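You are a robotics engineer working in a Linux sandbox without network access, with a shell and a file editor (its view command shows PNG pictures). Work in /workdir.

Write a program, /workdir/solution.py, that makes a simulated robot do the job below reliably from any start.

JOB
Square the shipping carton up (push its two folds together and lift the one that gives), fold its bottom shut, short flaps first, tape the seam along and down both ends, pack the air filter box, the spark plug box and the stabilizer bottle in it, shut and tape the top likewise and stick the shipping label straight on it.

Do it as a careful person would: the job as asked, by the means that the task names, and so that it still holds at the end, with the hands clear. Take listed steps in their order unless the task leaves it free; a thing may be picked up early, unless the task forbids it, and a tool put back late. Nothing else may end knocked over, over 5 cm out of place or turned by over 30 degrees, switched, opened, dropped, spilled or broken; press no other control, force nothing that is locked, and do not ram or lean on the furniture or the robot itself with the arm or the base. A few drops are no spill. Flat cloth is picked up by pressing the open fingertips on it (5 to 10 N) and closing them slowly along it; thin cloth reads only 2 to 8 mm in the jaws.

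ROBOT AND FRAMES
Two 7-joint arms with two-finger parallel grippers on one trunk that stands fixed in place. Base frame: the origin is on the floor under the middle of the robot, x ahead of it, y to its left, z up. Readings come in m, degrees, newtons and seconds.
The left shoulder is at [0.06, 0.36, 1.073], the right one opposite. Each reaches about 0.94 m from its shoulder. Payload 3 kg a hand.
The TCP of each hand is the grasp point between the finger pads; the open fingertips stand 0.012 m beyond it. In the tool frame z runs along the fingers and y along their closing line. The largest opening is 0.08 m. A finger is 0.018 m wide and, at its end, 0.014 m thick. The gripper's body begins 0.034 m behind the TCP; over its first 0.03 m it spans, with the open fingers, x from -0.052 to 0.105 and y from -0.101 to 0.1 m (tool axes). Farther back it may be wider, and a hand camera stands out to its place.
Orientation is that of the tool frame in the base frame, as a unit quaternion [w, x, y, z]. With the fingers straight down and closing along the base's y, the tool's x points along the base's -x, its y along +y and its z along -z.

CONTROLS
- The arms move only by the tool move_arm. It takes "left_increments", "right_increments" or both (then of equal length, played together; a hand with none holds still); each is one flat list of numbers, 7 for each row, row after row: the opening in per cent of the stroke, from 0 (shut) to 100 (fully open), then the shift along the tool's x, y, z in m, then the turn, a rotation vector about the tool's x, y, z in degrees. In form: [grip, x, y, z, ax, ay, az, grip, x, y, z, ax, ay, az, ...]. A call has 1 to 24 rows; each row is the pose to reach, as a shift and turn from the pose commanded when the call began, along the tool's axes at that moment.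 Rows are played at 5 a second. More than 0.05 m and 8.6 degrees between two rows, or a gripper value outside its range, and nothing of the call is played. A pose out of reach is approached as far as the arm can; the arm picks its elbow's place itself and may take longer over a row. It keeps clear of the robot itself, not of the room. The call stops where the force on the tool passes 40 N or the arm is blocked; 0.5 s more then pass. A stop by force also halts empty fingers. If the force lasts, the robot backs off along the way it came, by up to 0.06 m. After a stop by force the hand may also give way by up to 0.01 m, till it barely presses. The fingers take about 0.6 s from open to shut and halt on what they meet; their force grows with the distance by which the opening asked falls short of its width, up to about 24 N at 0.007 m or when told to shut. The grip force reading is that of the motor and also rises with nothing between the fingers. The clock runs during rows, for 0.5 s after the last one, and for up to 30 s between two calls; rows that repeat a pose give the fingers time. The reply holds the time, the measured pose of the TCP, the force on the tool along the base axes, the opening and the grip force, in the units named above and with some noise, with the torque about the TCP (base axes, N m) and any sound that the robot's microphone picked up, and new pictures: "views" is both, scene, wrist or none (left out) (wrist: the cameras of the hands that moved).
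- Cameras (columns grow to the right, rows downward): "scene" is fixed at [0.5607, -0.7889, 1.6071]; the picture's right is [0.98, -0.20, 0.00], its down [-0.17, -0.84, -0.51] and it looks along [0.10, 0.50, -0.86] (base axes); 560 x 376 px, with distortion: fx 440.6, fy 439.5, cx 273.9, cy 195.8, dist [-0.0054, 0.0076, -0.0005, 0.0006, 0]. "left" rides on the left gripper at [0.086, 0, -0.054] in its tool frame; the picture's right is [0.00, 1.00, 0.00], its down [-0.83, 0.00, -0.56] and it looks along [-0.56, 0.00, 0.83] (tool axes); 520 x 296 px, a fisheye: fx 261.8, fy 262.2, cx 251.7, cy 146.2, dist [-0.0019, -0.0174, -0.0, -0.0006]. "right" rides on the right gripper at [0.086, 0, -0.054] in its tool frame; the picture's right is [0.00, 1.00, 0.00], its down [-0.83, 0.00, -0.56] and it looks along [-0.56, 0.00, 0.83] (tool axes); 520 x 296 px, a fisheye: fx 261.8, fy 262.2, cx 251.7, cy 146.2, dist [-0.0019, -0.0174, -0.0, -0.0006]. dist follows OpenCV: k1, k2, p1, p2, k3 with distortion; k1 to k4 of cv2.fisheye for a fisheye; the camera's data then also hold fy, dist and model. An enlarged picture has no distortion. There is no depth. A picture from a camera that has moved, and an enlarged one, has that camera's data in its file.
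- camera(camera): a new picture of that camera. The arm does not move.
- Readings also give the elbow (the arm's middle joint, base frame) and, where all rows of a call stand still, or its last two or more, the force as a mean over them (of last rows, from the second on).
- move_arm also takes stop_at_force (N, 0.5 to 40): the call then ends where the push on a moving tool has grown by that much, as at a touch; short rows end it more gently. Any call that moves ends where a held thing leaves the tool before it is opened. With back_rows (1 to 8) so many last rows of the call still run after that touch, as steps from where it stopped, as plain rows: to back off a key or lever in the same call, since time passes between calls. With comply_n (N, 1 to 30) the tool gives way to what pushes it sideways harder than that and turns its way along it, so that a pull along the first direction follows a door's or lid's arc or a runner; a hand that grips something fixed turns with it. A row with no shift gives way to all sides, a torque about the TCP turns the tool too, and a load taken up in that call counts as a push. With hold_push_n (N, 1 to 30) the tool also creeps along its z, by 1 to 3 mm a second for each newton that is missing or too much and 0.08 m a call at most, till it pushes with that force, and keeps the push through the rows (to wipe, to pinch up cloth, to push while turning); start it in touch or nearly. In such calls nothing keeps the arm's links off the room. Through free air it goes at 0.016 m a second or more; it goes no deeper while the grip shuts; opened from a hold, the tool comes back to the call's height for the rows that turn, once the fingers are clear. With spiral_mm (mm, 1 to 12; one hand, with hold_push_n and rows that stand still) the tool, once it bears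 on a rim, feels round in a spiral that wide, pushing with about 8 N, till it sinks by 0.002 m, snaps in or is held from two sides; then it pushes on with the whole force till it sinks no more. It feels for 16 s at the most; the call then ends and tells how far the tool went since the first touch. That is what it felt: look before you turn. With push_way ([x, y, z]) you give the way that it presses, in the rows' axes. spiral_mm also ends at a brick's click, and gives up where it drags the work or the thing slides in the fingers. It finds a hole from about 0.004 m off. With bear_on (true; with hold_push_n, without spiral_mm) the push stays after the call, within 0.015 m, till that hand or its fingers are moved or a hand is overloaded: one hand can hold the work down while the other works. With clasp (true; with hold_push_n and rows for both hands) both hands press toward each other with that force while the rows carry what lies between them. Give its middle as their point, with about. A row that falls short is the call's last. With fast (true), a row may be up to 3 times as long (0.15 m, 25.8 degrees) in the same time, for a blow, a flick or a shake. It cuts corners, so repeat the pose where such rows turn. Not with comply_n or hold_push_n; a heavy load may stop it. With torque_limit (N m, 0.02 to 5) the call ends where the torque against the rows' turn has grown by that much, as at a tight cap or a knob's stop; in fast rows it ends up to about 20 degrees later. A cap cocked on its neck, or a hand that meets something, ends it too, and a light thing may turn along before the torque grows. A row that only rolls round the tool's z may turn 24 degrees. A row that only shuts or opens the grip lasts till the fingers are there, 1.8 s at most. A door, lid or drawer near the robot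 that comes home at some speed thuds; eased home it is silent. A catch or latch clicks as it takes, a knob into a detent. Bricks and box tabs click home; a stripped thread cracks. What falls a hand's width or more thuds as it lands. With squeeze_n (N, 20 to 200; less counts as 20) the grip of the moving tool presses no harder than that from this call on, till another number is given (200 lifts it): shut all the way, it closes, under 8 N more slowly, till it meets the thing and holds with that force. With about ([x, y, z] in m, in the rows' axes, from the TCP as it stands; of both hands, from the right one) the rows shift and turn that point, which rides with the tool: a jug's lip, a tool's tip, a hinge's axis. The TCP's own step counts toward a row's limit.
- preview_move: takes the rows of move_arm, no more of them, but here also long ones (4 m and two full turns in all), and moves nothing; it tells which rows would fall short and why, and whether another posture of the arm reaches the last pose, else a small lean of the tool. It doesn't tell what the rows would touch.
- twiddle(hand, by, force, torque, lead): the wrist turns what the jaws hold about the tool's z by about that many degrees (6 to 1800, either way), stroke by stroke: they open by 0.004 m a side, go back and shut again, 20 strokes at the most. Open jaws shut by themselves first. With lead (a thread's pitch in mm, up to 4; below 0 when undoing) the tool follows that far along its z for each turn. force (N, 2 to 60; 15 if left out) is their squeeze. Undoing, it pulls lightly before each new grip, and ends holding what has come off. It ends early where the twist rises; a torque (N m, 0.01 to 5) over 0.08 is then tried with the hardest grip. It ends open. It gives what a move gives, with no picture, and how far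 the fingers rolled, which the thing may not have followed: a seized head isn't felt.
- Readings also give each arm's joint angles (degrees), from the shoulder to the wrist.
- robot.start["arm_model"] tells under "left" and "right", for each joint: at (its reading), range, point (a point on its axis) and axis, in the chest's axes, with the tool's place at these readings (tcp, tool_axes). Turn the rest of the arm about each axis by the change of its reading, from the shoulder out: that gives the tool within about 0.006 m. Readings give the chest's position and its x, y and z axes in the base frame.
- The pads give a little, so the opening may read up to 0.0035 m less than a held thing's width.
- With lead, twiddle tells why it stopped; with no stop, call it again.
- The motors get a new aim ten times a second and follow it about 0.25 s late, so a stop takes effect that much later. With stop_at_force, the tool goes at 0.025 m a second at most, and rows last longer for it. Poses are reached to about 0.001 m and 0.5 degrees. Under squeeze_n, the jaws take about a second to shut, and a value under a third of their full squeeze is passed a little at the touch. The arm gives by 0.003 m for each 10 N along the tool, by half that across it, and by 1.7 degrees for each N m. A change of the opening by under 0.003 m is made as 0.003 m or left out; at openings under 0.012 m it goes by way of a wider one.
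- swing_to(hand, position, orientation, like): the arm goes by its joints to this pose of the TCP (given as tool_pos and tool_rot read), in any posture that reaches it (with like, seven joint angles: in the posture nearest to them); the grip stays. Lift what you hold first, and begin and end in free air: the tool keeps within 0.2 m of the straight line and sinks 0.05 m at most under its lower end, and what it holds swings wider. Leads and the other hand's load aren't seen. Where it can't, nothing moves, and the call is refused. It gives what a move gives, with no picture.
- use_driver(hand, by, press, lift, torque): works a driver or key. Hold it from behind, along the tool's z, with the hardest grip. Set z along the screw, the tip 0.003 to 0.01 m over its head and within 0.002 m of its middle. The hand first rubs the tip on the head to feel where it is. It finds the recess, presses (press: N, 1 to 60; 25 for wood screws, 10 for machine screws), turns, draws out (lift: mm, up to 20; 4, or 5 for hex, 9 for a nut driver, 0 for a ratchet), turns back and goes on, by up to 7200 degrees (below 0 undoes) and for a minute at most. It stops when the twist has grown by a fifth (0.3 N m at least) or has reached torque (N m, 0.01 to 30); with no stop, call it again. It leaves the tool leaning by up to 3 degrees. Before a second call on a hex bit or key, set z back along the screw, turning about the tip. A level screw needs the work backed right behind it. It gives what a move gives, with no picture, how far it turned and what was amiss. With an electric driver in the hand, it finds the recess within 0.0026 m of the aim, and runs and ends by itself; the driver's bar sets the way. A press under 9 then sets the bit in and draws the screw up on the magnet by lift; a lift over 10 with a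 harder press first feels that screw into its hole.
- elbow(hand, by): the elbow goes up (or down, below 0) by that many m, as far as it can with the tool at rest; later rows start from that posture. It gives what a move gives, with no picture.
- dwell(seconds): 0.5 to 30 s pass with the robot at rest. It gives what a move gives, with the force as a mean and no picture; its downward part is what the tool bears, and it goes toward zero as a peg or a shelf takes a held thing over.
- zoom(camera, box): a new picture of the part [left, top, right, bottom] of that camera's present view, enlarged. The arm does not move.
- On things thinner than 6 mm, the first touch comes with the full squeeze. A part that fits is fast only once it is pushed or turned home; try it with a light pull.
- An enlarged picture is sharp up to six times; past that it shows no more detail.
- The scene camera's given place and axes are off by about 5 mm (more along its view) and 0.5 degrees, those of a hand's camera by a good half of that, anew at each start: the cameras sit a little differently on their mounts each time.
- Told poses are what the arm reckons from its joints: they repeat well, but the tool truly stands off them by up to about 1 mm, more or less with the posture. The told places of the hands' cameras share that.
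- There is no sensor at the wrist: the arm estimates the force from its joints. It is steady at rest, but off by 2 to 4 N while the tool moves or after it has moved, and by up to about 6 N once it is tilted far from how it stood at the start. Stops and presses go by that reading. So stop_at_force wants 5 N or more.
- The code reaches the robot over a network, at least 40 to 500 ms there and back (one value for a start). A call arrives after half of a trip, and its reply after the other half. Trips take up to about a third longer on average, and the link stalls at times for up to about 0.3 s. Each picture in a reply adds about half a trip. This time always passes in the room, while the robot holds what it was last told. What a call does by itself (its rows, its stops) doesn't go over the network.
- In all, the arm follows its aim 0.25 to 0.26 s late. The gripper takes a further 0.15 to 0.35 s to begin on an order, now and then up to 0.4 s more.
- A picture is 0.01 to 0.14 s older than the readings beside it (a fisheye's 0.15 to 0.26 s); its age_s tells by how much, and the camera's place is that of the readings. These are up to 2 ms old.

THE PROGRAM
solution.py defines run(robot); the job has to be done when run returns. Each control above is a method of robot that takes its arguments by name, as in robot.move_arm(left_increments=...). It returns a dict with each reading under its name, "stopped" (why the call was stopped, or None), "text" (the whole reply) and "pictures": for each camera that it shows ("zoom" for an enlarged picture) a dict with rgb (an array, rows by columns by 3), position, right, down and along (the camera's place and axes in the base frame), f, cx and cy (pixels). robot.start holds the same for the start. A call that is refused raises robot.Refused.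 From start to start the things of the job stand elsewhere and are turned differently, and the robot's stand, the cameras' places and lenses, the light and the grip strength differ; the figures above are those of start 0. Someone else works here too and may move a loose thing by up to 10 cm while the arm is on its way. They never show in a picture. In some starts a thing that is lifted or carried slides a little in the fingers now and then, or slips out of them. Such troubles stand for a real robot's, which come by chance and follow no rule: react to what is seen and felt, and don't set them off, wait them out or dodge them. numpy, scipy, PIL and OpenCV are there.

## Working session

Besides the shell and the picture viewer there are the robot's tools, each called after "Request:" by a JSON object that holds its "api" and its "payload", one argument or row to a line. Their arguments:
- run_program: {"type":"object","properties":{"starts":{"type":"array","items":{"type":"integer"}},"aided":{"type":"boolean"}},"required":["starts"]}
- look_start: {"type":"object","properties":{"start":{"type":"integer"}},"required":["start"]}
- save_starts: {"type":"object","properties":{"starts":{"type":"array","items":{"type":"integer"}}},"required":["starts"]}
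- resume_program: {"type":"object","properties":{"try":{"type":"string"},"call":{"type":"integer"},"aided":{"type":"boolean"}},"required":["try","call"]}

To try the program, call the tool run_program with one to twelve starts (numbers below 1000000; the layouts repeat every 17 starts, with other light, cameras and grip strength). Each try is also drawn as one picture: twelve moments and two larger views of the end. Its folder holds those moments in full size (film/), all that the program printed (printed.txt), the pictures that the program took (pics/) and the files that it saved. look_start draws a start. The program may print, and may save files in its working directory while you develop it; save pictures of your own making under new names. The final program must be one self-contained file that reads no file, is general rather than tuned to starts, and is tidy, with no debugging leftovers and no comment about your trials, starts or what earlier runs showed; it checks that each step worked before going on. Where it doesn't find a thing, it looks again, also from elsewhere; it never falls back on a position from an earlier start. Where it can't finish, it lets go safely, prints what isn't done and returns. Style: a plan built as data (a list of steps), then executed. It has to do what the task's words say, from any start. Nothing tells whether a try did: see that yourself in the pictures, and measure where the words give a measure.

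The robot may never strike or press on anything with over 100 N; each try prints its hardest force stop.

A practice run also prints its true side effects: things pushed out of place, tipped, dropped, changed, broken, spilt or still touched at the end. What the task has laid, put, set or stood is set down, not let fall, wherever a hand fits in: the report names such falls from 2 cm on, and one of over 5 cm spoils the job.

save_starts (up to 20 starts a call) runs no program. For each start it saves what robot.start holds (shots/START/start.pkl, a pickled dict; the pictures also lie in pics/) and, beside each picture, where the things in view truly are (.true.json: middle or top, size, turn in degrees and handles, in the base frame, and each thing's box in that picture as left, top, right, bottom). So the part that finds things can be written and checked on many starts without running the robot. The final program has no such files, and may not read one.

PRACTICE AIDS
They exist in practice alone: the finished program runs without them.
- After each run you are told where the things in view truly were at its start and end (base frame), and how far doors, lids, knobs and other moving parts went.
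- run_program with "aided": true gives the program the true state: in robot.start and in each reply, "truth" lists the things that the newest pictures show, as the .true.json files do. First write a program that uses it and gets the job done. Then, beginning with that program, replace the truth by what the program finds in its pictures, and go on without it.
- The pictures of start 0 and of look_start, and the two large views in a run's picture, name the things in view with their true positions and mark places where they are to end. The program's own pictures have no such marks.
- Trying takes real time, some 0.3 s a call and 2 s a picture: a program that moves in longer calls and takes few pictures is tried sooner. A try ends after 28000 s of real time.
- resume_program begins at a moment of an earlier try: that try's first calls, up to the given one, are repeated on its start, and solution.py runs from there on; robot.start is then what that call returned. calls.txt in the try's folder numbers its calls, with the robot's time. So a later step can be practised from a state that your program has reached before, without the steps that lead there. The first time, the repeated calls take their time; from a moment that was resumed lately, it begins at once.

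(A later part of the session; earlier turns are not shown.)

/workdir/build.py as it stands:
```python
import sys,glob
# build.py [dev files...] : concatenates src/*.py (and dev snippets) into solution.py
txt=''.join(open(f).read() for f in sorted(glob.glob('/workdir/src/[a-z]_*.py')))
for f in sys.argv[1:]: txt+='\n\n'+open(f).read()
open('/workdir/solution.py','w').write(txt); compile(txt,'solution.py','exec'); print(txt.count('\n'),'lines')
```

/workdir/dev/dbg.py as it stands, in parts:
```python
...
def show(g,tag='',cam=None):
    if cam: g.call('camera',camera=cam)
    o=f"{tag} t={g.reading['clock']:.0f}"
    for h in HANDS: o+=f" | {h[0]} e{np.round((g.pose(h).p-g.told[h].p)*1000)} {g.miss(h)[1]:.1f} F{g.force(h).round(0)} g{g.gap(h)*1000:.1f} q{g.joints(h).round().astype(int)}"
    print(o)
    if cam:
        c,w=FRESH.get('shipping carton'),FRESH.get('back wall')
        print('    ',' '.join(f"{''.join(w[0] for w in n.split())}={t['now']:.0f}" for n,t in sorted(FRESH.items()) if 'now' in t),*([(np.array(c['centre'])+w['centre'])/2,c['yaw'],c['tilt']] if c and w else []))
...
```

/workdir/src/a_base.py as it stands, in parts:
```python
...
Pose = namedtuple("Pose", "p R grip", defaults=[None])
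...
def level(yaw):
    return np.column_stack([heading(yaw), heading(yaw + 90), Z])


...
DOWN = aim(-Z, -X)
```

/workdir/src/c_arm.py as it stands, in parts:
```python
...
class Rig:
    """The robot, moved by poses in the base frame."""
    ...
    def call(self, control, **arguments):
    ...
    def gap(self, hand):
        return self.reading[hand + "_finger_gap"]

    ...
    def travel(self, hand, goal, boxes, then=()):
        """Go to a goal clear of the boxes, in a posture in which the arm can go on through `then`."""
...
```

```bash
cd /workdir && for r in 008 009 010; do echo == $r; cat runs/${r}_start14/solution.py | cut -c1-240; cat runs/${r}_start14/printed.txt | cut -c1-200 | head -44; done; python3 - <<'E'
import pickle
s=pickle.load(open('shots/3/start.pkl','rb'))
print(s.keys()); print(s['text'][:3000]); 
for k,v in s['pictures'].items(): print(k,{a:b for a,b in v.items() if a!='rgb'})
E
```

```text
== 008
import sys,time; sys.path.insert(0,'/workdir/dev')
from lib import *
def run(robot):
    b=Bot(robot); b.cam('right'); c=b.truth['shipping carton']
    a=rot(Z,c['yaw'])@X; n=np.cross(Z,a); C=np.array(c['centre']); C[2]=0.74; A=C-0.11*a; F=C+0.26*a
    RR=lambda l: rot(n,-l*np.sign(np.cross(n,-Z)@a))@aim(-Z,-a)
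    RL=lambda l: rot(n,l*np.sign(np.cross(n,-Z)@a))@aim(-Z,a)
    b.move(left=(A-0.02*a+0.15*Z,RL(0),60),right=(F+0.03*a+0.15*Z,RR(0),60))
    for l in(0,10,20,30,40):
        b.move(left=(A-0.02*a+0.025*Z,RL(l)),right=(F+0.03*a+0.025*Z,RR(l)),step=0.02,hold=2); f0={h:b.force(h)[2] for h in b.cmd}
        o=[]
        for z in(0.009,0.006):
            b.move(left=(A-0.02*a+z*Z,),right=(F+0.03*a+z*Z,),step=0.005,hold=3)
            o+=[(h,round(b.pose(h)[0][2]-0.74,4),round(b.force(h)[2]-f0[h],1)) for h in b.cmd]
        print(l,[(h,float(u),float(v)) for h,u,v in sorted(o)],b.pose('left')[1][:,2],b.pose('right')[1][:,2])
        b.move(left=(A-0.02*a+0.025*Z,),right=(F+0.03*a+0.025*Z,))
0 [('left', 0.0123, 5.0), ('left', 0.0123, 9.5), ('right', 0.0126, 8.5), ('right', 0.0126, 15.1)] [-0.0001 -0.0028 -1.    ] [ 0.  0. -1.]
10 [('left', 0.0138, 9.2), ('left', 0.0138, 14.2), ('right', 0.0142, 11.4), ('right', 0.0142, 18.0)] [-0.0084 -0.1732 -0.9849] [ 0.0114  0.1703 -0.9853]
20 [('left', 0.0146, 16.3), ('left', 0.0147, 11.0), ('right', 0.0152, 13.1), ('right', 0.0152, 18.5)] [-0.0172 -0.3423 -0.9394] [ 0.0232  0.3328 -0.9427]
30 [('left', 0.0152, 9.2), ('left', 0.0152, 14.5), ('right', 0.0171, 16.6), ('right', 0.0171, 23.1)] [-0.0265 -0.502  -0.8645] [ 0.07    0.4754 -0.877 ]
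40 [('left', 0.0152, 10.2), ('left', 0.0152, 16.3), ('right', 0.0186, 21.9), ('right', 0.0199, 18.1)] [-0.0343 -0.646  -0.7626] [ 0.0964  0.6112 -0.7856]
== 009
import sys,time; sys.path.insert(0,'/workdir/dev')
from lib import *
def run(robot):
    b=Bot(robot); b.cam('right'); c=b.truth['shipping carton']
    a=rot(Z,c['yaw'])@X; n=np.cross(Z,a); C=np.array(c['centre']); C[2]=0.74; A=C-0.11*a; F=C+0.26*a
    RR=lambda l: rot(n,-l*np.sign(np.cross(n,-Z)@a))@aim(-Z,-a)
    RL=lambda l: rot(n,l*np.sign(np.cross(n,-Z)@a))@aim(-Z,a)
    E=np.array([0.009,0,0.0123])
    def at(p,R): return (p-R@E,R,60)
    L=RL(8); R=RR(12)
    b.move(left=at(A-0.01*a+0.15*Z,L),right=at(F+0.01*a+0.15*Z,R))
    hl,hr=0.0030,0.0088
    b.move(left=at(A-0.006*a+hl*Z,L),right=at(F+0.006*a+hr*Z,R),step=0.02,hold=2); b.show()
    for k in range(0,6):
        b.move(left=at(A+0.003*k*a+hl*Z,L),right=at(F-0.003*k*a+hr*Z,R),step=0.002,hold=2,views='scene' if k%2 else 'none'); b.show(k); print(b.angles())
    for z in(0.003,0.006,0.01,0.02,0.03):
        b.move(right=at(F-0.003*k*a+(hr+z)*Z,R),step=0.003,hold=2,views='scene'); b.rep(z)
 t=5.6 | l [ 0.6714 -0.0665  0.7537] e0/0 F[ 1.8  1.2 -0.3] g48.0 | r [ 0.6507 -0.4694  0.7587] e1/0 F[ 1.   0.2 -0.4] g48.0
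0 t=7.2 | l [ 0.6719 -0.072   0.7536] e1/0 F[ 1.3  0.7 -0.6] g48.0 | r [ 0.6515 -0.4639  0.7591] e1/0 F[ 0.5  0.1 -0.6] g48.0
bbf=0 btf=0 bw=178 ftf=0 lbf=0 ltf=0 lw=2 rbf=-0 rtf=-0 rw=2
1 t=8.6 | l [ 0.6723 -0.0728  0.7536] e3/0 F[1.  6.5 0. ] g48.0 | r [ 0.6514 -0.4633  0.7594] e2/0 F[-0.2 -4.3 -0.3] g48.0
bbf=0 btf=0 bw=178 fbf=0 ftf=0 lbf=0 ltf=0 lw=2 rbf=-0
2 t=9.9 | l [ 0.6732 -0.0725  0.7534] e6/1 F[ 1.  11.7  0.9] g48.0 | r [ 0.6515 -0.4628  0.7598] e5/0 F[-0.7 -9.5  0.2] g48.0
bbf=0 btf=0 bw=178 fbf=0 ftf=0 lbf=0 ltf=0 lw=2 rbf=-0
3 t=11.3 | l [ 0.6741 -0.0731  0.7536] e9/1 F[ 0.5 15.9  0.8] g48.0 | r [ 0.6516 -0.4629  0.7606] e8/1 F[ -0.8 -13.6  -0.1] g48.0
bbf=0 btf=0 bw=178 fbf=0 ftf=0 lbf=0 ltf=0 lw=2 rbf=-0
4 t=12.7 | l [ 0.6747 -0.0733  0.7535] e12/1 F[ 0.4 22.2  1.6] g48.1 | r [ 0.6514 -0.4629  0.7607] e11/1 F[ -1.1 -19.6  -0.6] g48.0
bbf=0 btf=0 bw=177 fbf=0 ftf=0 lbf=0 ltf=0 lw=3 rbf=-0
5 t=14.1 | l [ 0.6751 -0.0735  0.7535] e15/1 F[ 1.6 27.3  1.5] g48.1 | r [ 0.6516 -0.4629  0.7607] e14/1 F[ -1.4 -24.6  -0.3] g48.0
bbf=0 btf=0 bw=177 fbf=0 ftf=0 lbf=0 ltf=0 lw=3 rbf=-0
0.003 t=15.3 | l [ 0.6752 -0.0735  0.7535] e15/1 F[ 1.7 27.2  1.4] g48.1 | r [ 0.6518 -0.4627  0.7645] e14/1 F[ -1.1 -24.8   0.7] g48.0
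    bbf=0 btf=0 bw=176 fbf=0 ftf=0 lbf=0 ltf=0 lw=4 rbf=-0 [0.666, -0.193, 0.742] -93.0 0 bw [0.658, -0.342, 0.756]
0.006 t=16.4 | l [ 0.6752 -0.0736  0.7535] e15/1 F[ 1.6 27.2  1.6] g48.1 | r [ 0.6521 -0.4626  0.7678] e14/1 F[ -0.5 -23.4   1. ] g48.0
    bbf=0 btf=0 bw=175 fbf=0 ftf=0 lbf=0 ltf=0 lw=5 rbf=-0 [0.666, -0.193, 0.742] -93.0 0 bw [0.658, -0.342, 0.759]
0.01 t=17.9 | l [ 0.6751 -0.0737  0.7535] e15/1 F[ 2.  26.6  1.5] g48.1 | r [ 0.6519 -0.4625  0.7715] e14/1 F[ -0.1 -22.9   1.4] g48.0
    bbf=0 btf=0 bw=173 fbf=0 ftf=0 lbf=0 ltf=0 lw=7 rbf=-0 [0.666, -0.193, 0.742] -93.0 0 bw [0.658, -0.342, 0.763]
0.02 t=19.6 | l [ 0.6748 -0.0743  0.7534] e14/1 F[ 1.8 25.4  1.5] g48.1 | r [ 0.6513 -0.4615  0.7817] e13/1 F[  0.4 -20.8   2.2] g48.0
    bbf=0 btf=0 bw=169 fbf=0 ftf=0 lbf=0 ltf=0 lw=11 rbf=-0 [0.666, -0.194, 0.742] -93.0 0 bw [0.658, -0.341, 0.773]
0.03 t=21.4 | l [ 0.6748 -0.0753  0.7534] e13/1 F[ 0.9 24.   1.2] g48.1 | r [ 0.652  -0.4599  0.7924] e11/1 F[ -0.4 -20.1   3.7] g48.0
    bbf=0 btf=0 bw=165 fbf=0 ftf=0 lbf=0 ltf=0 lw=15 rbf=-0 [0.666, -0.195, 0.742] -93.0 0 bw [0.658, -0.34, 0.784]
== 010
import sys,time; sys.path.insert(0,'/workdir/dev')
from lib import *
def run(robot):
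    b=Bot(robot)
    a=rot(Z,-93)@X; n=np.cross(Z,a); C=np.array([0.665,-0.193,0.74]); A=C-0.11*a; F=C+0.26*a; B=C+0.11*a
    RR=lambda l: rot(n,-l*np.sign(np.cross(n,-Z)@a))@aim(-Z,-a)
    RL=lambda l: rot(n,l*np.sign(np.cross(n,-Z)@a))@aim(-Z,a)
    E=np.array([0.009,0,0.0123])
    def at(p,R): return (p-R@E,R,60)
    L=RL(8); R=RR(12); hl,hr=0.0030,0.0088
    b.cmd={'left':at(A+0.015*a+hl*Z,L)[:2],'right':at(F-0.015*a+(hr+0.03)*Z,R)[:2]}
    def fold(t,d=0.0): t=np.radians(t); return B+a*(0.15*np.cos(t)-d)+Z*(0.0035+0.15*np.sin(t))
    def lp(l,d): return at(A+d*a+max(0.003,0.018*np.sin(np.radians(l))+0.001)*Z,RL(l))
    b.move(left=[at(A+0.006*a+hl*Z,L)]*4,right=[at(fold(t,0.006),R) for t in(18,22,26,30)],hold=2,views='scene'); b.rep(30)
    b.move(right=at(fold(30,-0.03),R),step=0.01,hold=8,views='scene'); b.rep('free')
    b.dwell(5); b.cam('scene'); b.rep('5s')
30 t=23.2 | l [ 0.673  -0.0732  0.7534] e6/0 F[ 1.1 10.9 -0.3] g48.1 | r [ 0.6523 -0.4429  0.831 ] e5/0 F[-0.2 -9.3  2.6] g48.0
    bbf=0 btf=0 bw=149 fbf=0 ftf=0 lbf=0 ltf=0 lw=31 rbf=-0 [0.664, -0.193, 0.742] -93.0 0 bw [0.658, -0.322, 0.823]
free t=26.2 | l [ 0.6711 -0.0784  0.7544] e1/0 F[-0.3  0.6  0.5] g48.0 | r [ 0.6505 -0.4738  0.8286] e0/0 F[0.6 1.9 0. ] g48.0
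    bbf=0 btf=0 bw=175 fbf=0 ftf=-0 lbf=0 ltf=-0 lw=5 rbf=-0 rw=5 [0.663, -0.199, 0.742] -93.0 0 bw [0.655, -0.348, 0.76]
5s t=32.0 | l [ 0.6711 -0.0784  0.7544] e1/0 F[-0.3  0.6  0.5] g48.0 | r [ 0.6505 -0.4738  0.8286] e0/0 F[0.6 1.9 0.1] g48.0
    bbf=0 btf=0 bw=175 fbf=0 ftf=-0 lbf=0 ltf=-0 lw=5 rbf=-0 rw=5 [0.663, -0.199, 0.742] -93.0 0 bw [0.655, -0.348, 0.76]
dict_keys(['stopped', 'text', 'clock', 'left_tool_pos', 'left_tool_rot', 'left_ft_force', 'left_ft_torque', 'left_finger_gap', 'left_grasp_force', 'left_joint angles', 'left_elbow', 'right_tool_pos', 'right_tool_rot', 'right_ft_force', 'right_ft_torque', 'right_finger_gap', 'right_grasp_force', 'right_joint angles', 'right_elbow', 'chest position', 'chest axes', 'pictures', 'arm_model'])
clock: 0.0
left_tool_pos: [0.4915, 0.1832, 1.0918]
left_tool_rot: [0.0, 0.001, 1.0, 0.001]
left_ft_force: [0.0, 0.0, 0.0]
left_ft_torque: [0.0, 0.0, 0.0]
left_finger_gap: 0.08
left_grasp_force: 0.1
left_joint angles: [13.4, -15.0, 8.4, 131.8, 2.4, 63.0, 20.3]
left_elbow: [0.0538, 0.349, 1.399]
right_tool_pos: [0.5388, -0.2907, 1.0088]
right_tool_rot: [0.0, 0.0, 1.0, 0.0]
right_ft_force: [0.0, 0.0, 0.0]
right_ft_torque: [0.0, 0.0, 0.0]
right_finger_gap: 0.08
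right_grasp_force: 0.0
right_joint angles: [5.2, -6.4, 3.0, 135.8, 0.4, 50.5, 7.9]
right_elbow: [0.1059, -0.3511, 1.3959]
chest position: [0.0001, -0.0001, 1.0732]
chest axes: [[1.0, 0.0, 0.0], [0.0, 1.0, 0.0], [0.0, 0.0, 1.0]]
scene {'position': array([0.5185, 0.539 , 1.4886]), 'right': array([-0.9098, -0.4151,  0.    ]), 'down': array([-0.2845,  0.6235, -0.7282]), 'along': array([ 0.3023, -0.6625, -0.6854]), 'f': 489.0, 'cx': 273.9, 'cy': 195.8, 'fy': 487.8, 'dist': array([-0.0054,  0.0076, -0.0005,  0.0006,  0.    ]), 'model': 'radial', 'age_s': 0.098}
right {'position': array([ 0.4519, -0.29  ,  1.0628]), 'right': array([-2.2e-03,  1.0e+00, -1.0e-04]), 'down': array([0.8262, 0.0019, 0.5634]), 'along': array([ 0.5634,  0.001 , -0.8262]), 'f': 261.8, 'cx': 251.7, 'cy': 146.2, 'fy': 262.2, 'dist': array([-0.0019, -0.0174, -0.    , -0.0006]), 'model': 'fisheye', 'age_s': 0.21}
left {'position': array([0.4061, 0.1838, 1.1455]), 'right': array([-1.e-03,  1.e+00,  9.e-04]), 'down': array([8.260e-01, 3.000e-04, 5.635e-01]), 'along': array([ 0.5635,  0.0013, -0.826 ]), 'f': 261.8, 'cx': 251.7, 'cy': 146.2, 'fy': 262.2, 'dist': array([-0.0019, -0.0174, -0.    , -0.0006]), 'model': 'fisheye', 'age_s': 0.217}
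```

```bash
cd /workdir && python3 - <<'E'
import cv2,glob,numpy as np
fs=[]
for r,k in (('018',[0,-1]),('026',[-2,-1]),('038',[-1]),('044',[-1]),('046',[-1]),('054',[0,1]),('059',[-1,3]),('061',[2])):
    g=sorted(f for f in glob.glob(f'runs/{r}_start14/pics/*.png') if 'right' in f or 'left' in f)
    fs+=[g[i] for i in k if g]
print(fs)
ims=[cv2.imread(f) for f in fs][:12]
while len(ims)%3: ims.append(ims[0]*0)
cv2.imwrite('v/a.png',np.vstack([np.hstack(ims[i:i+3]) for i in range(0,len(ims),3)]))
ims=[cv2.imread(f'shots/{n}/pics/000_right.png') for n in range(1,13)]
cv2.imwrite('v/b.png',np.vstack([np.hstack(ims[i:i+3]) for i in range(0,len(ims),3)]))
import pickle
s=pickle.load(open('shots/3/start.pkl','rb')); print(s['arm_model']['left'])
E
```

```text
['runs/018_start14/pics/000_left.png', 'runs/018_start14/pics/020_right.png', 'runs/026_start14/pics/047_left.png', 'runs/026_start14/pics/047_right.png', 'runs/038_start14/pics/090_right.png', 'runs/044_start14/pics/176_right.png', 'runs/046_start14/pics/201_left.png', 'runs/054_start14/pics/231_right.png', 'runs/054_start14/pics/237_left.png', 'runs/059_start14/pics/381_right.png', 'runs/059_start14/pics/343_right.png', 'runs/061_start14/pics/444_right.png']
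{'at': [13.38, -15.0, 8.37, 131.84, 2.36, 63.05, 20.33], 'range': [[-164.0, 164.0], [-99.0, 99.0], [-164.0, 164.0], [6.0, 174.0], [-164.0, 164.0], [-33.0, 179.0], [-209.0, 119.0]], 'point': [[0.06, 0.36, 0.0], [0.06, 0.36, 0.0], [-0.0196, 0.3789, 0.3052], [0.0543, 0.349, 0.3264], [0.409, 0.2136, 0.2257], [0.409, 0.2136, 0.2257], [0.4915, 0.1831, 0.1187]], 'axis': [[0.0, 0.0, -1.0], [0.2314, 0.9729, 0.0], [0.2519, -0.0599, -0.9659], [0.3657, 0.93, 0.0377], [-0.8356, 0.3102, 0.4535], [0.3485, 0.9373, 0.001], [-0.0002, -0.001, 1.0]], 'slides': [False, False, False, False, False, False, False], 'tcp': [0.4915, 0.1832, 0.0187], 'tool_axes': [[-1.0, 0.0011, -0.0002], [0.0011, 1.0, 0.001], [0.0002, 0.001, -1.0]]}
```

View /workdir/v/a.png

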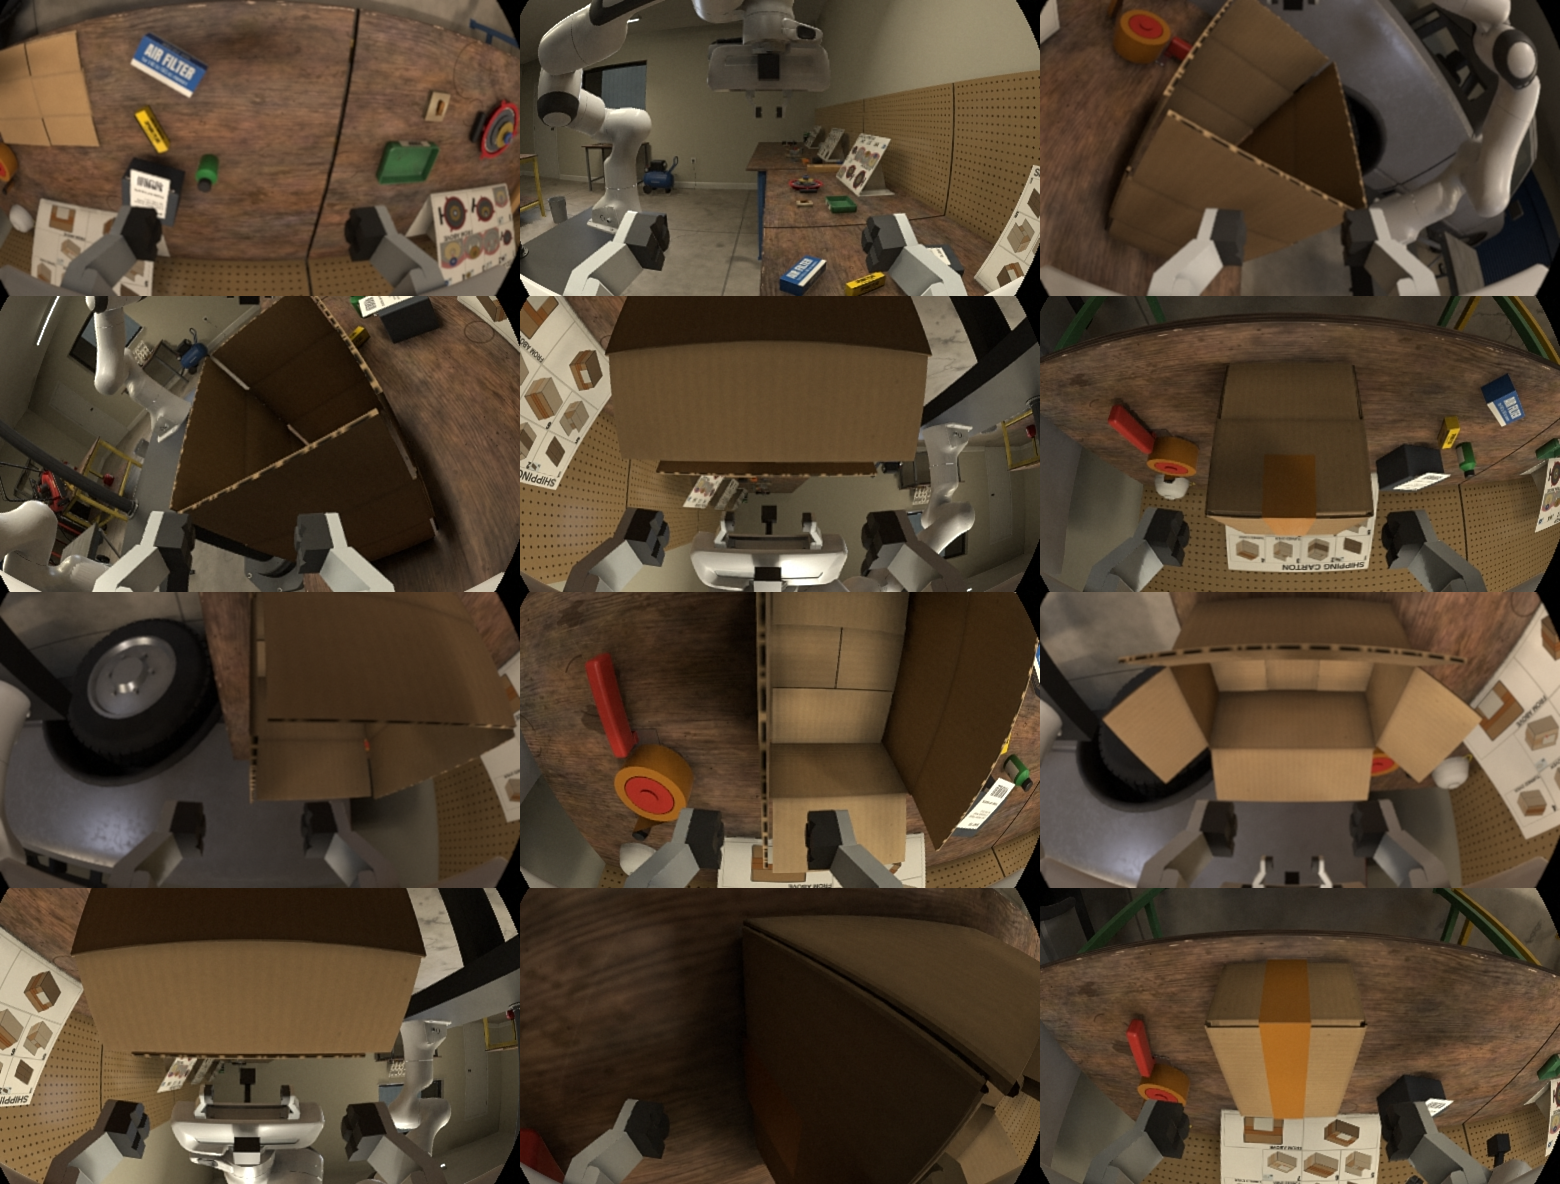

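View /workdir/v/b.png

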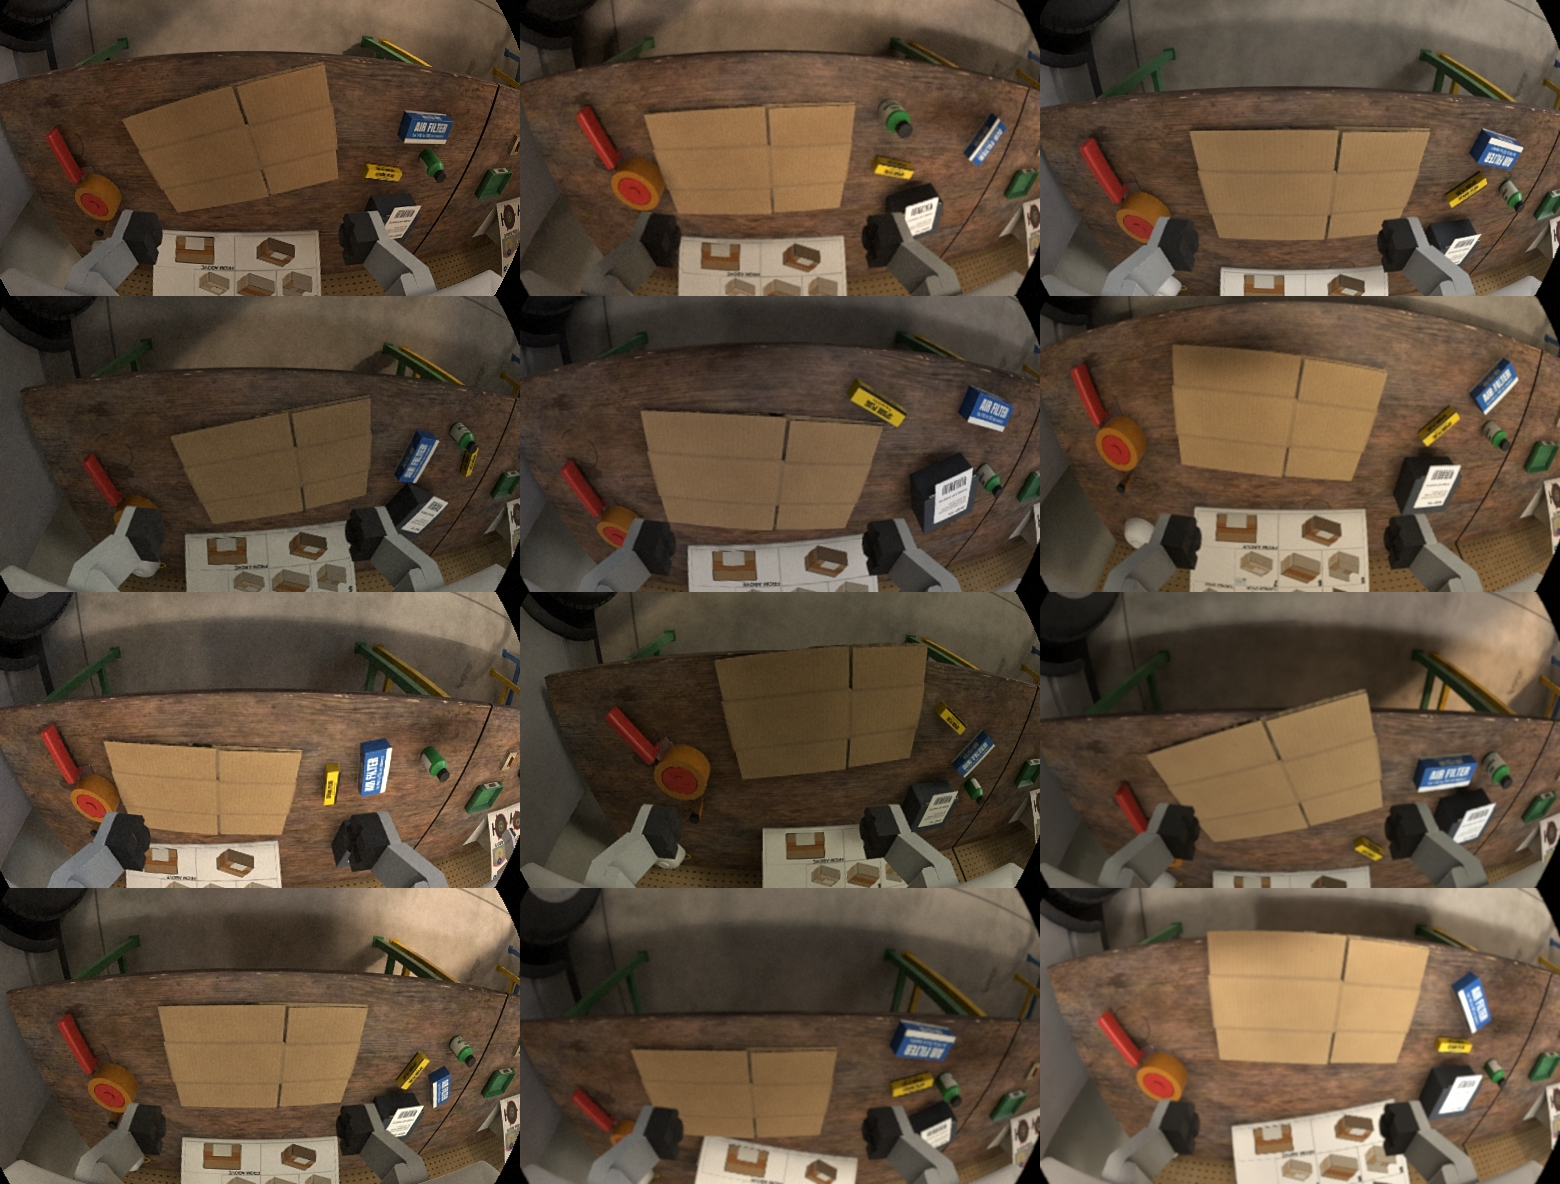

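```bash
cd /workdir && cat > dev/rec.py <<'E'
import pickle as _pk
_REC=[]
def record(tag,**kw):
    with open('rec.pkl','ab') as f: _pk.dump(dict(tag=tag,**kw),f)
E
cat > /tmp/e.py <<'E'
def run(robot):
    g=Rig(robot); record('start',start={k:v for k,v in robot.start.items() if k!='pictures'})
    def look(h,p,tw):
        g.travel(h,Pose(np.array(p),level(tw)@DOWN,100),[])
        r=g.call('camera',camera=h); record('pic',hand=h,pic=r['pictures'][h],truth=r.get('truth'),told=dict(g.told),gap=g.gap(h)); show(g,h)
    g.travel('left',Pose(np.array([0.42,0.42,1.08]),DOWN,100),[])
    look('right',[0.53,-0.33,1.08],0)
    look('right',[0.64,-0.15,1.02],-70)
    look('right',[0.68,-0.52,1.02],70)
    look('right',[0.62,-0.56,1.0],0)
    g.travel('right',Pose(np.array([0.42,-0.62,1.08]),DOWN,100),[])
    look('left',[0.56,-0.22,1.03],15)
    look('left',[0.66,-0.06,1.02],-80)
    look('left',[0.64,0.06,1.0],0)
E
python3 build.py dev/dbg.py dev/rec.py /tmp/e.py
```

```text
661 lines
```

Request:
{"api": "run_program", "payload": {
  "starts": [0,1,2,3,4,5,6,7,8],
  "aided": true
}}

```text
start 0: the program crashed; ended at 7 s after 3 calls; force stops 0; side effects: none; picture: runs/068_start0/film.png
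truly, at the start (base frame, m): shipping carton middle [0.63, -0.319, 0.742], turned -74.0 degrees; air filter box middle [0.607, -0.07, 0.756], turned -45.0 degrees; shipping carton inside top [0.587, -0.332, 0.818], turned -74.0 degrees; spark plug box middle [0.814, -0.211, 0.753], turned -126.0 degrees; stabilizer bottle middle [0.684, 0.096, 0.779], turned -14.0 degrees; shipping label middle [0.725, -0.084, 0.815], turned -94.0 degrees; shipping carton back bottom flap middle [0.586, -0.488, 0.751], turned to 0.0 degrees (shut 90.0, open 0.0); shipping carton front bottom flap middle [0.544, -0.344, 0.742], turned to 0.0 degrees (shut 90.0, open 0.0); shipping carton left bottom flap middle [0.538, -0.309, 0.748], turned to 0.0 degrees (shut 90.0, open 0.0); label feeder middle [0.751, -0.086, 0.777], turned -94.0 degrees; shipping carton back wall middle [0.671, -0.463, 0.751], turned to 178.0 degrees (shut 90.0, open 0.0); shipping carton left wall middle [0.62, -0.286, 0.748], turned to 2.0 degrees (shut 90.0, open 0.0); shipping carton back top flap middle [0.757, -0.439, 0.751], turned to 0.0 degrees (shut 90.0, open 0.0); shipping carton front top flap middle [0.715, -0.295, 0.742], turned to 0.0 degrees (shut 90.0, open 0.0); shipping carton left top flap middle [0.702, -0.262, 0.748], turned to 0.0 degrees (shut 90.0, open 0.0)
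truly, at the end (base frame, m): shipping carton middle [0.63, -0.319, 0.742], turned -74.0 degrees; air filter box middle [0.607, -0.07, 0.756], turned -45.0 degrees; shipping carton inside top [0.587, -0.332, 0.818], turned -74.0 degrees; spark plug box middle [0.814, -0.211, 0.753], turned -126.0 degrees; stabilizer bottle middle [0.684, 0.096, 0.779], turned -14.0 degrees; shipping label middle [0.725, -0.084, 0.815], turned -94.0 degrees; shipping carton left bottom flap middle [0.538, -0.309, 0.748], turned to 0.0 degrees (shut 90.0, open 0.0); shipping carton front bottom flap middle [0.544, -0.344, 0.742], turned to 0.0 degrees (shut 90.0, open 0.0); shipping carton left wall middle [0.62, -0.286, 0.748], turned to 2.0 degrees (shut 90.0, open 0.0); shipping carton back bottom flap middle [0.586, -0.488, 0.751], turned to 0.0 degrees (shut 90.0, open 0.0); shipping carton left top flap middle [0.702, -0.262, 0.748], turned to 0.0 degrees (shut 90.0, open 0.0); shipping carton back wall middle [0.671, -0.463, 0.751], turned to 178.0 degrees (shut 90.0, open 0.0); shipping carton front top flap middle [0.715, -0.295, 0.742], turned to 0.0 degrees (shut 90.0, open 0.0); shipping carton back top flap middle [0.757, -0.439, 0.751], turned to 0.0 degrees (shut 90.0, open 0.0); pawl block middle [0.69, 0.465, 0.748], turned -90.0 degrees; label feeder middle [0.751, -0.086, 0.777], turned -94.0 degrees
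truly, parts that move: shipping carton back bottom flap turns from 90 (shut) to 0 (open) degrees: 0 at the start, 0 to 0 on the way, 0 at the end; shipping carton front bottom flap turns from 90 (shut) to 0 (open) degrees: 0 at the start, 0 to 0 on the way, 0 at the end; shipping carton left bottom flap turns from 90 (shut) to 0 (open) degrees: 0 at the start, 0 to 0 on the way, 0 at the end; shipping carton back wall turns from 90 (shut) to 0 (open) degrees: 178 at the start, 178 to 178 on the way, 178 at the end; shipping carton left wall turns from 90 (shut) to 0 (open) degrees: 2 at the start, 2 to 2 on the way, 2 at the end; shipping carton back top flap turns from 90 (shut) to 0 (open) degrees: 0 at the start, 0 to 0 on the way, 0 at the end; shipping carton front top flap turns from 90 (shut) to 0 (open) degrees: 0 at the start, 0 to 0 on the way, 0 at the end; shipping carton left top flap turns from 90 (shut) to 0 (open) degrees: 0 at the start, 0 to 0 on the way, 0 at the end
Traceback (most recent call last):
  File "solution.py", line 654, in run
    look('right',[0.53,-0.33,1.08],0)
    ~~~~^^^^^^^^^^^^^^^^^^^^^^^^^^^^^
  File "solution.py", line 652, in look
    r=g.call('camera',camera=h); record('pic',hand=h,pic=r['pictures'][h],truth=r.get('truth'),told=dict(g.told),gap=g.gap(h)); show(g,h)
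                                 ~~~~~~^^^^^^^^^^^^^^^^^^^^^^^^^^^^^^^^^^^^^^^^^^^^^^^^^^^^^^^^^^^^^^^^^^^^^^^^^^^^^^^^^^^^^^^
  File "solution.py", line 645, in record
    with open('rec.pkl','ab') as f: _pk.dump(dict(tag=tag,**kw),f)
                                    ~~~~~~~~^^^^^^^^^^^^^^^^^^^^^^
_pickle.PicklingError: Can't pickle <class '<run_path>.Pose'>: import of module '<run_path>' failed

start 1: the program crashed; ended at 6 s after 3 calls; force stops 0; side effects: none; picture: runs/068_start1/film.png
truly, at the start (base frame, m): shipping carton middle [0.689, -0.224, 0.742], turned -74.0 degrees; air filter box middle [0.647, 0.08, 0.756], turned 89.0 degrees; shipping carton inside top [0.647, -0.236, 0.818], turned -74.0 degrees; spark plug box middle [0.762, 0.009, 0.753], turned 80.0 degrees; stabilizer bottle middle [0.728, 0.122, 0.779], turned 100.0 degrees; shipping label middle [0.866, 0.068, 0.815], turned -92.0 degrees; shipping carton left bottom flap middle [0.598, -0.213, 0.748], turned to 0.0 degrees (shut 90.0, open 0.0); shipping carton front bottom flap middle [0.604, -0.248, 0.742], turned to 0.0 degrees (shut 90.0, open 0.0); shipping carton back bottom flap middle [0.644, -0.392, 0.751], turned to 0.0 degrees (shut 90.0, open 0.0); shipping carton left wall middle [0.68, -0.19, 0.748], turned to 2.0 degrees (shut 90.0, open 0.0); shipping carton right bottom flap middle [0.657, -0.425, 0.744], turned to -0.0 degrees (shut 90.0, open 0.0); shipping carton back wall middle [0.73, -0.368, 0.751], turned to 178.0 degrees (shut 90.0, open 0.0); shipping carton right wall middle [0.739, -0.403, 0.744], turned to 2.0 degrees (shut 90.0, open 0.0); shipping carton left top flap middle [0.762, -0.167, 0.748], turned to 0.0 degrees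 (shut 90.0, open 0.0); label feeder middle [0.892, 0.067, 0.777], turned -92.0 degrees; shipping carton front top flap middle [0.775, -0.2, 0.742], turned to 0.0 degrees (shut 90.0, open 0.0)
truly, at the end (base frame, m): shipping carton middle [0.689, -0.224, 0.742], turned -74.0 degrees; air filter box middle [0.647, 0.08, 0.756], turned 89.0 degrees; shipping carton inside top [0.647, -0.236, 0.818], turned -74.0 degrees; spark plug box middle [0.762, 0.009, 0.753], turned 80.0 degrees; stabilizer bottle middle [0.728, 0.122, 0.779], turned 100.0 degrees; shipping label middle [0.866, 0.068, 0.815], turned -92.0 degrees; shipping carton back bottom flap middle [0.644, -0.392, 0.751], turned to 0.0 degrees (shut 90.0, open 0.0); shipping carton front bottom flap middle [0.604, -0.248, 0.742], turned to 0.0 degrees (shut 90.0, open 0.0); shipping carton left bottom flap middle [0.598, -0.213, 0.748], turned to 0.0 degrees (shut 90.0, open 0.0); shipping carton right bottom flap middle [0.657, -0.425, 0.744], turned to -0.0 degrees (shut 90.0, open 0.0); shipping carton back wall middle [0.73, -0.368, 0.751], turned to 178.0 degrees (shut 90.0, open 0.0); shipping carton left wall middle [0.68, -0.19, 0.748], turned to 2.0 degrees (shut 90.0, open 0.0); shipping carton right wall middle [0.739, -0.403, 0.744], turned to 2.0 degrees (shut 90.0, open 0.0); shipping carton back top flap middle [0.815, -0.345, 0.751], turned to 0.0 degrees (shut 90.0, open 0.0); shipping carton left top flap middle [0.762, -0.167, 0.748], turned to 0.0 degrees (shut 90.0, open 0.0); shipping carton front top flap middle [0.775, -0.2, 0.742], turned to 0.0 degrees (shut 90.0, open 0.0)
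truly, parts that move: shipping carton left bottom flap turns from 90 (shut) to 0 (open) degrees: 0 at the start, 0 to 0 on the way, 0 at the end; shipping carton front bottom flap turns from 90 (shut) to 0 (open) degrees: 0 at the start, 0 to 0 on the way, 0 at the end; shipping carton back bottom flap turns from 90 (shut) to 0 (open) degrees: 0 at the start, 0 to 0 on the way, 0 at the end; shipping carton left wall turns from 90 (shut) to 0 (open) degrees: 2 at the start, 2 to 2 on the way, 2 at the end; shipping carton right bottom flap turns from 90 (shut) to 0 (open) degrees: -0 at the start, -0 to -0 on the way, -0 at the end; shipping carton back wall turns from 90 (shut) to 0 (open) degrees: 178 at the start, 178 to 178 on the way, 178 at the end; shipping carton right wall turns from 90 (shut) to 0 (open) degrees: 2 at the start, 2 to 2 on the way, 2 at the end; shipping carton left top flap turns from 90 (shut) to 0 (open) degrees: 0 at the start, 0 to 0 on the way, 0 at the end
Traceback (most recent call last):
  File "solution.py", line 654, in run
    look('right',[0.53,-0.33,1.08],0)
    ~~~~^^^^^^^^^^^^^^^^^^^^^^^^^^^^^
  File "solution.py", line 652, in look
    r=g.call('camera',camera=h); record('pic',hand=h,pic=r['pictures'][h],truth=r.get('truth'),told=dict(g.told),gap=g.gap(h)); show(g,h)
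                                 ~~~~~~^^^^^^^^^^^^^^^^^^^^^^^^^^^^^^^^^^^^^^^^^^^^^^^^^^^^^^^^^^^^^^^^^^^^^^^^^^^^^^^^^^^^^^^
  File "solution.py", line 645, in record
    with open('rec.pkl','ab') as f: _pk.dump(dict(tag=tag,**kw),f)
                                    ~~~~~~~~^^^^^^^^^^^^^^^^^^^^^^
_pickle.PicklingError: Can't pickle <class '<run_path>.Pose'>: import of module '<run_path>' failed

start 2: the program crashed; ended at 7 s after 3 calls; force stops 0; side effects: none; picture: runs/068_start2/film.png
truly, at the start (base frame, m): shipping carton middle [0.741, -0.221, 0.742], turned -87.0 degrees; air filter box middle [0.671, 0.218, 0.756], turned -23.0 degrees; shipping carton inside top [0.696, -0.223, 0.818], turned -87.0 degrees; spark plug box middle [0.742, -0.015, 0.753], turned -103.0 degrees; stabilizer bottle middle [0.62, -0.055, 0.779], turned -74.0 degrees; shipping label middle [0.84, 0.063, 0.815], turned -73.0 degrees; shipping carton left bottom flap middle [0.654, -0.19, 0.748], turned to 0.0 degrees (shut 90.0, open 0.0); shipping carton front bottom flap middle [0.652, -0.225, 0.742], turned to 0.0 degrees (shut 90.0, open 0.0); shipping carton back bottom flap middle [0.659, -0.375, 0.751], turned to 0.0 degrees (shut 90.0, open 0.0); shipping carton right bottom flap middle [0.664, -0.41, 0.744], turned to -0.0 degrees (shut 90.0, open 0.0); shipping carton left wall middle [0.739, -0.186, 0.748], turned to 2.0 degrees (shut 90.0, open 0.0); shipping carton back wall middle [0.747, -0.371, 0.751], turned to 178.0 degrees (shut 90.0, open 0.0); label feeder middle [0.865, 0.07, 0.777], turned -73.0 degrees
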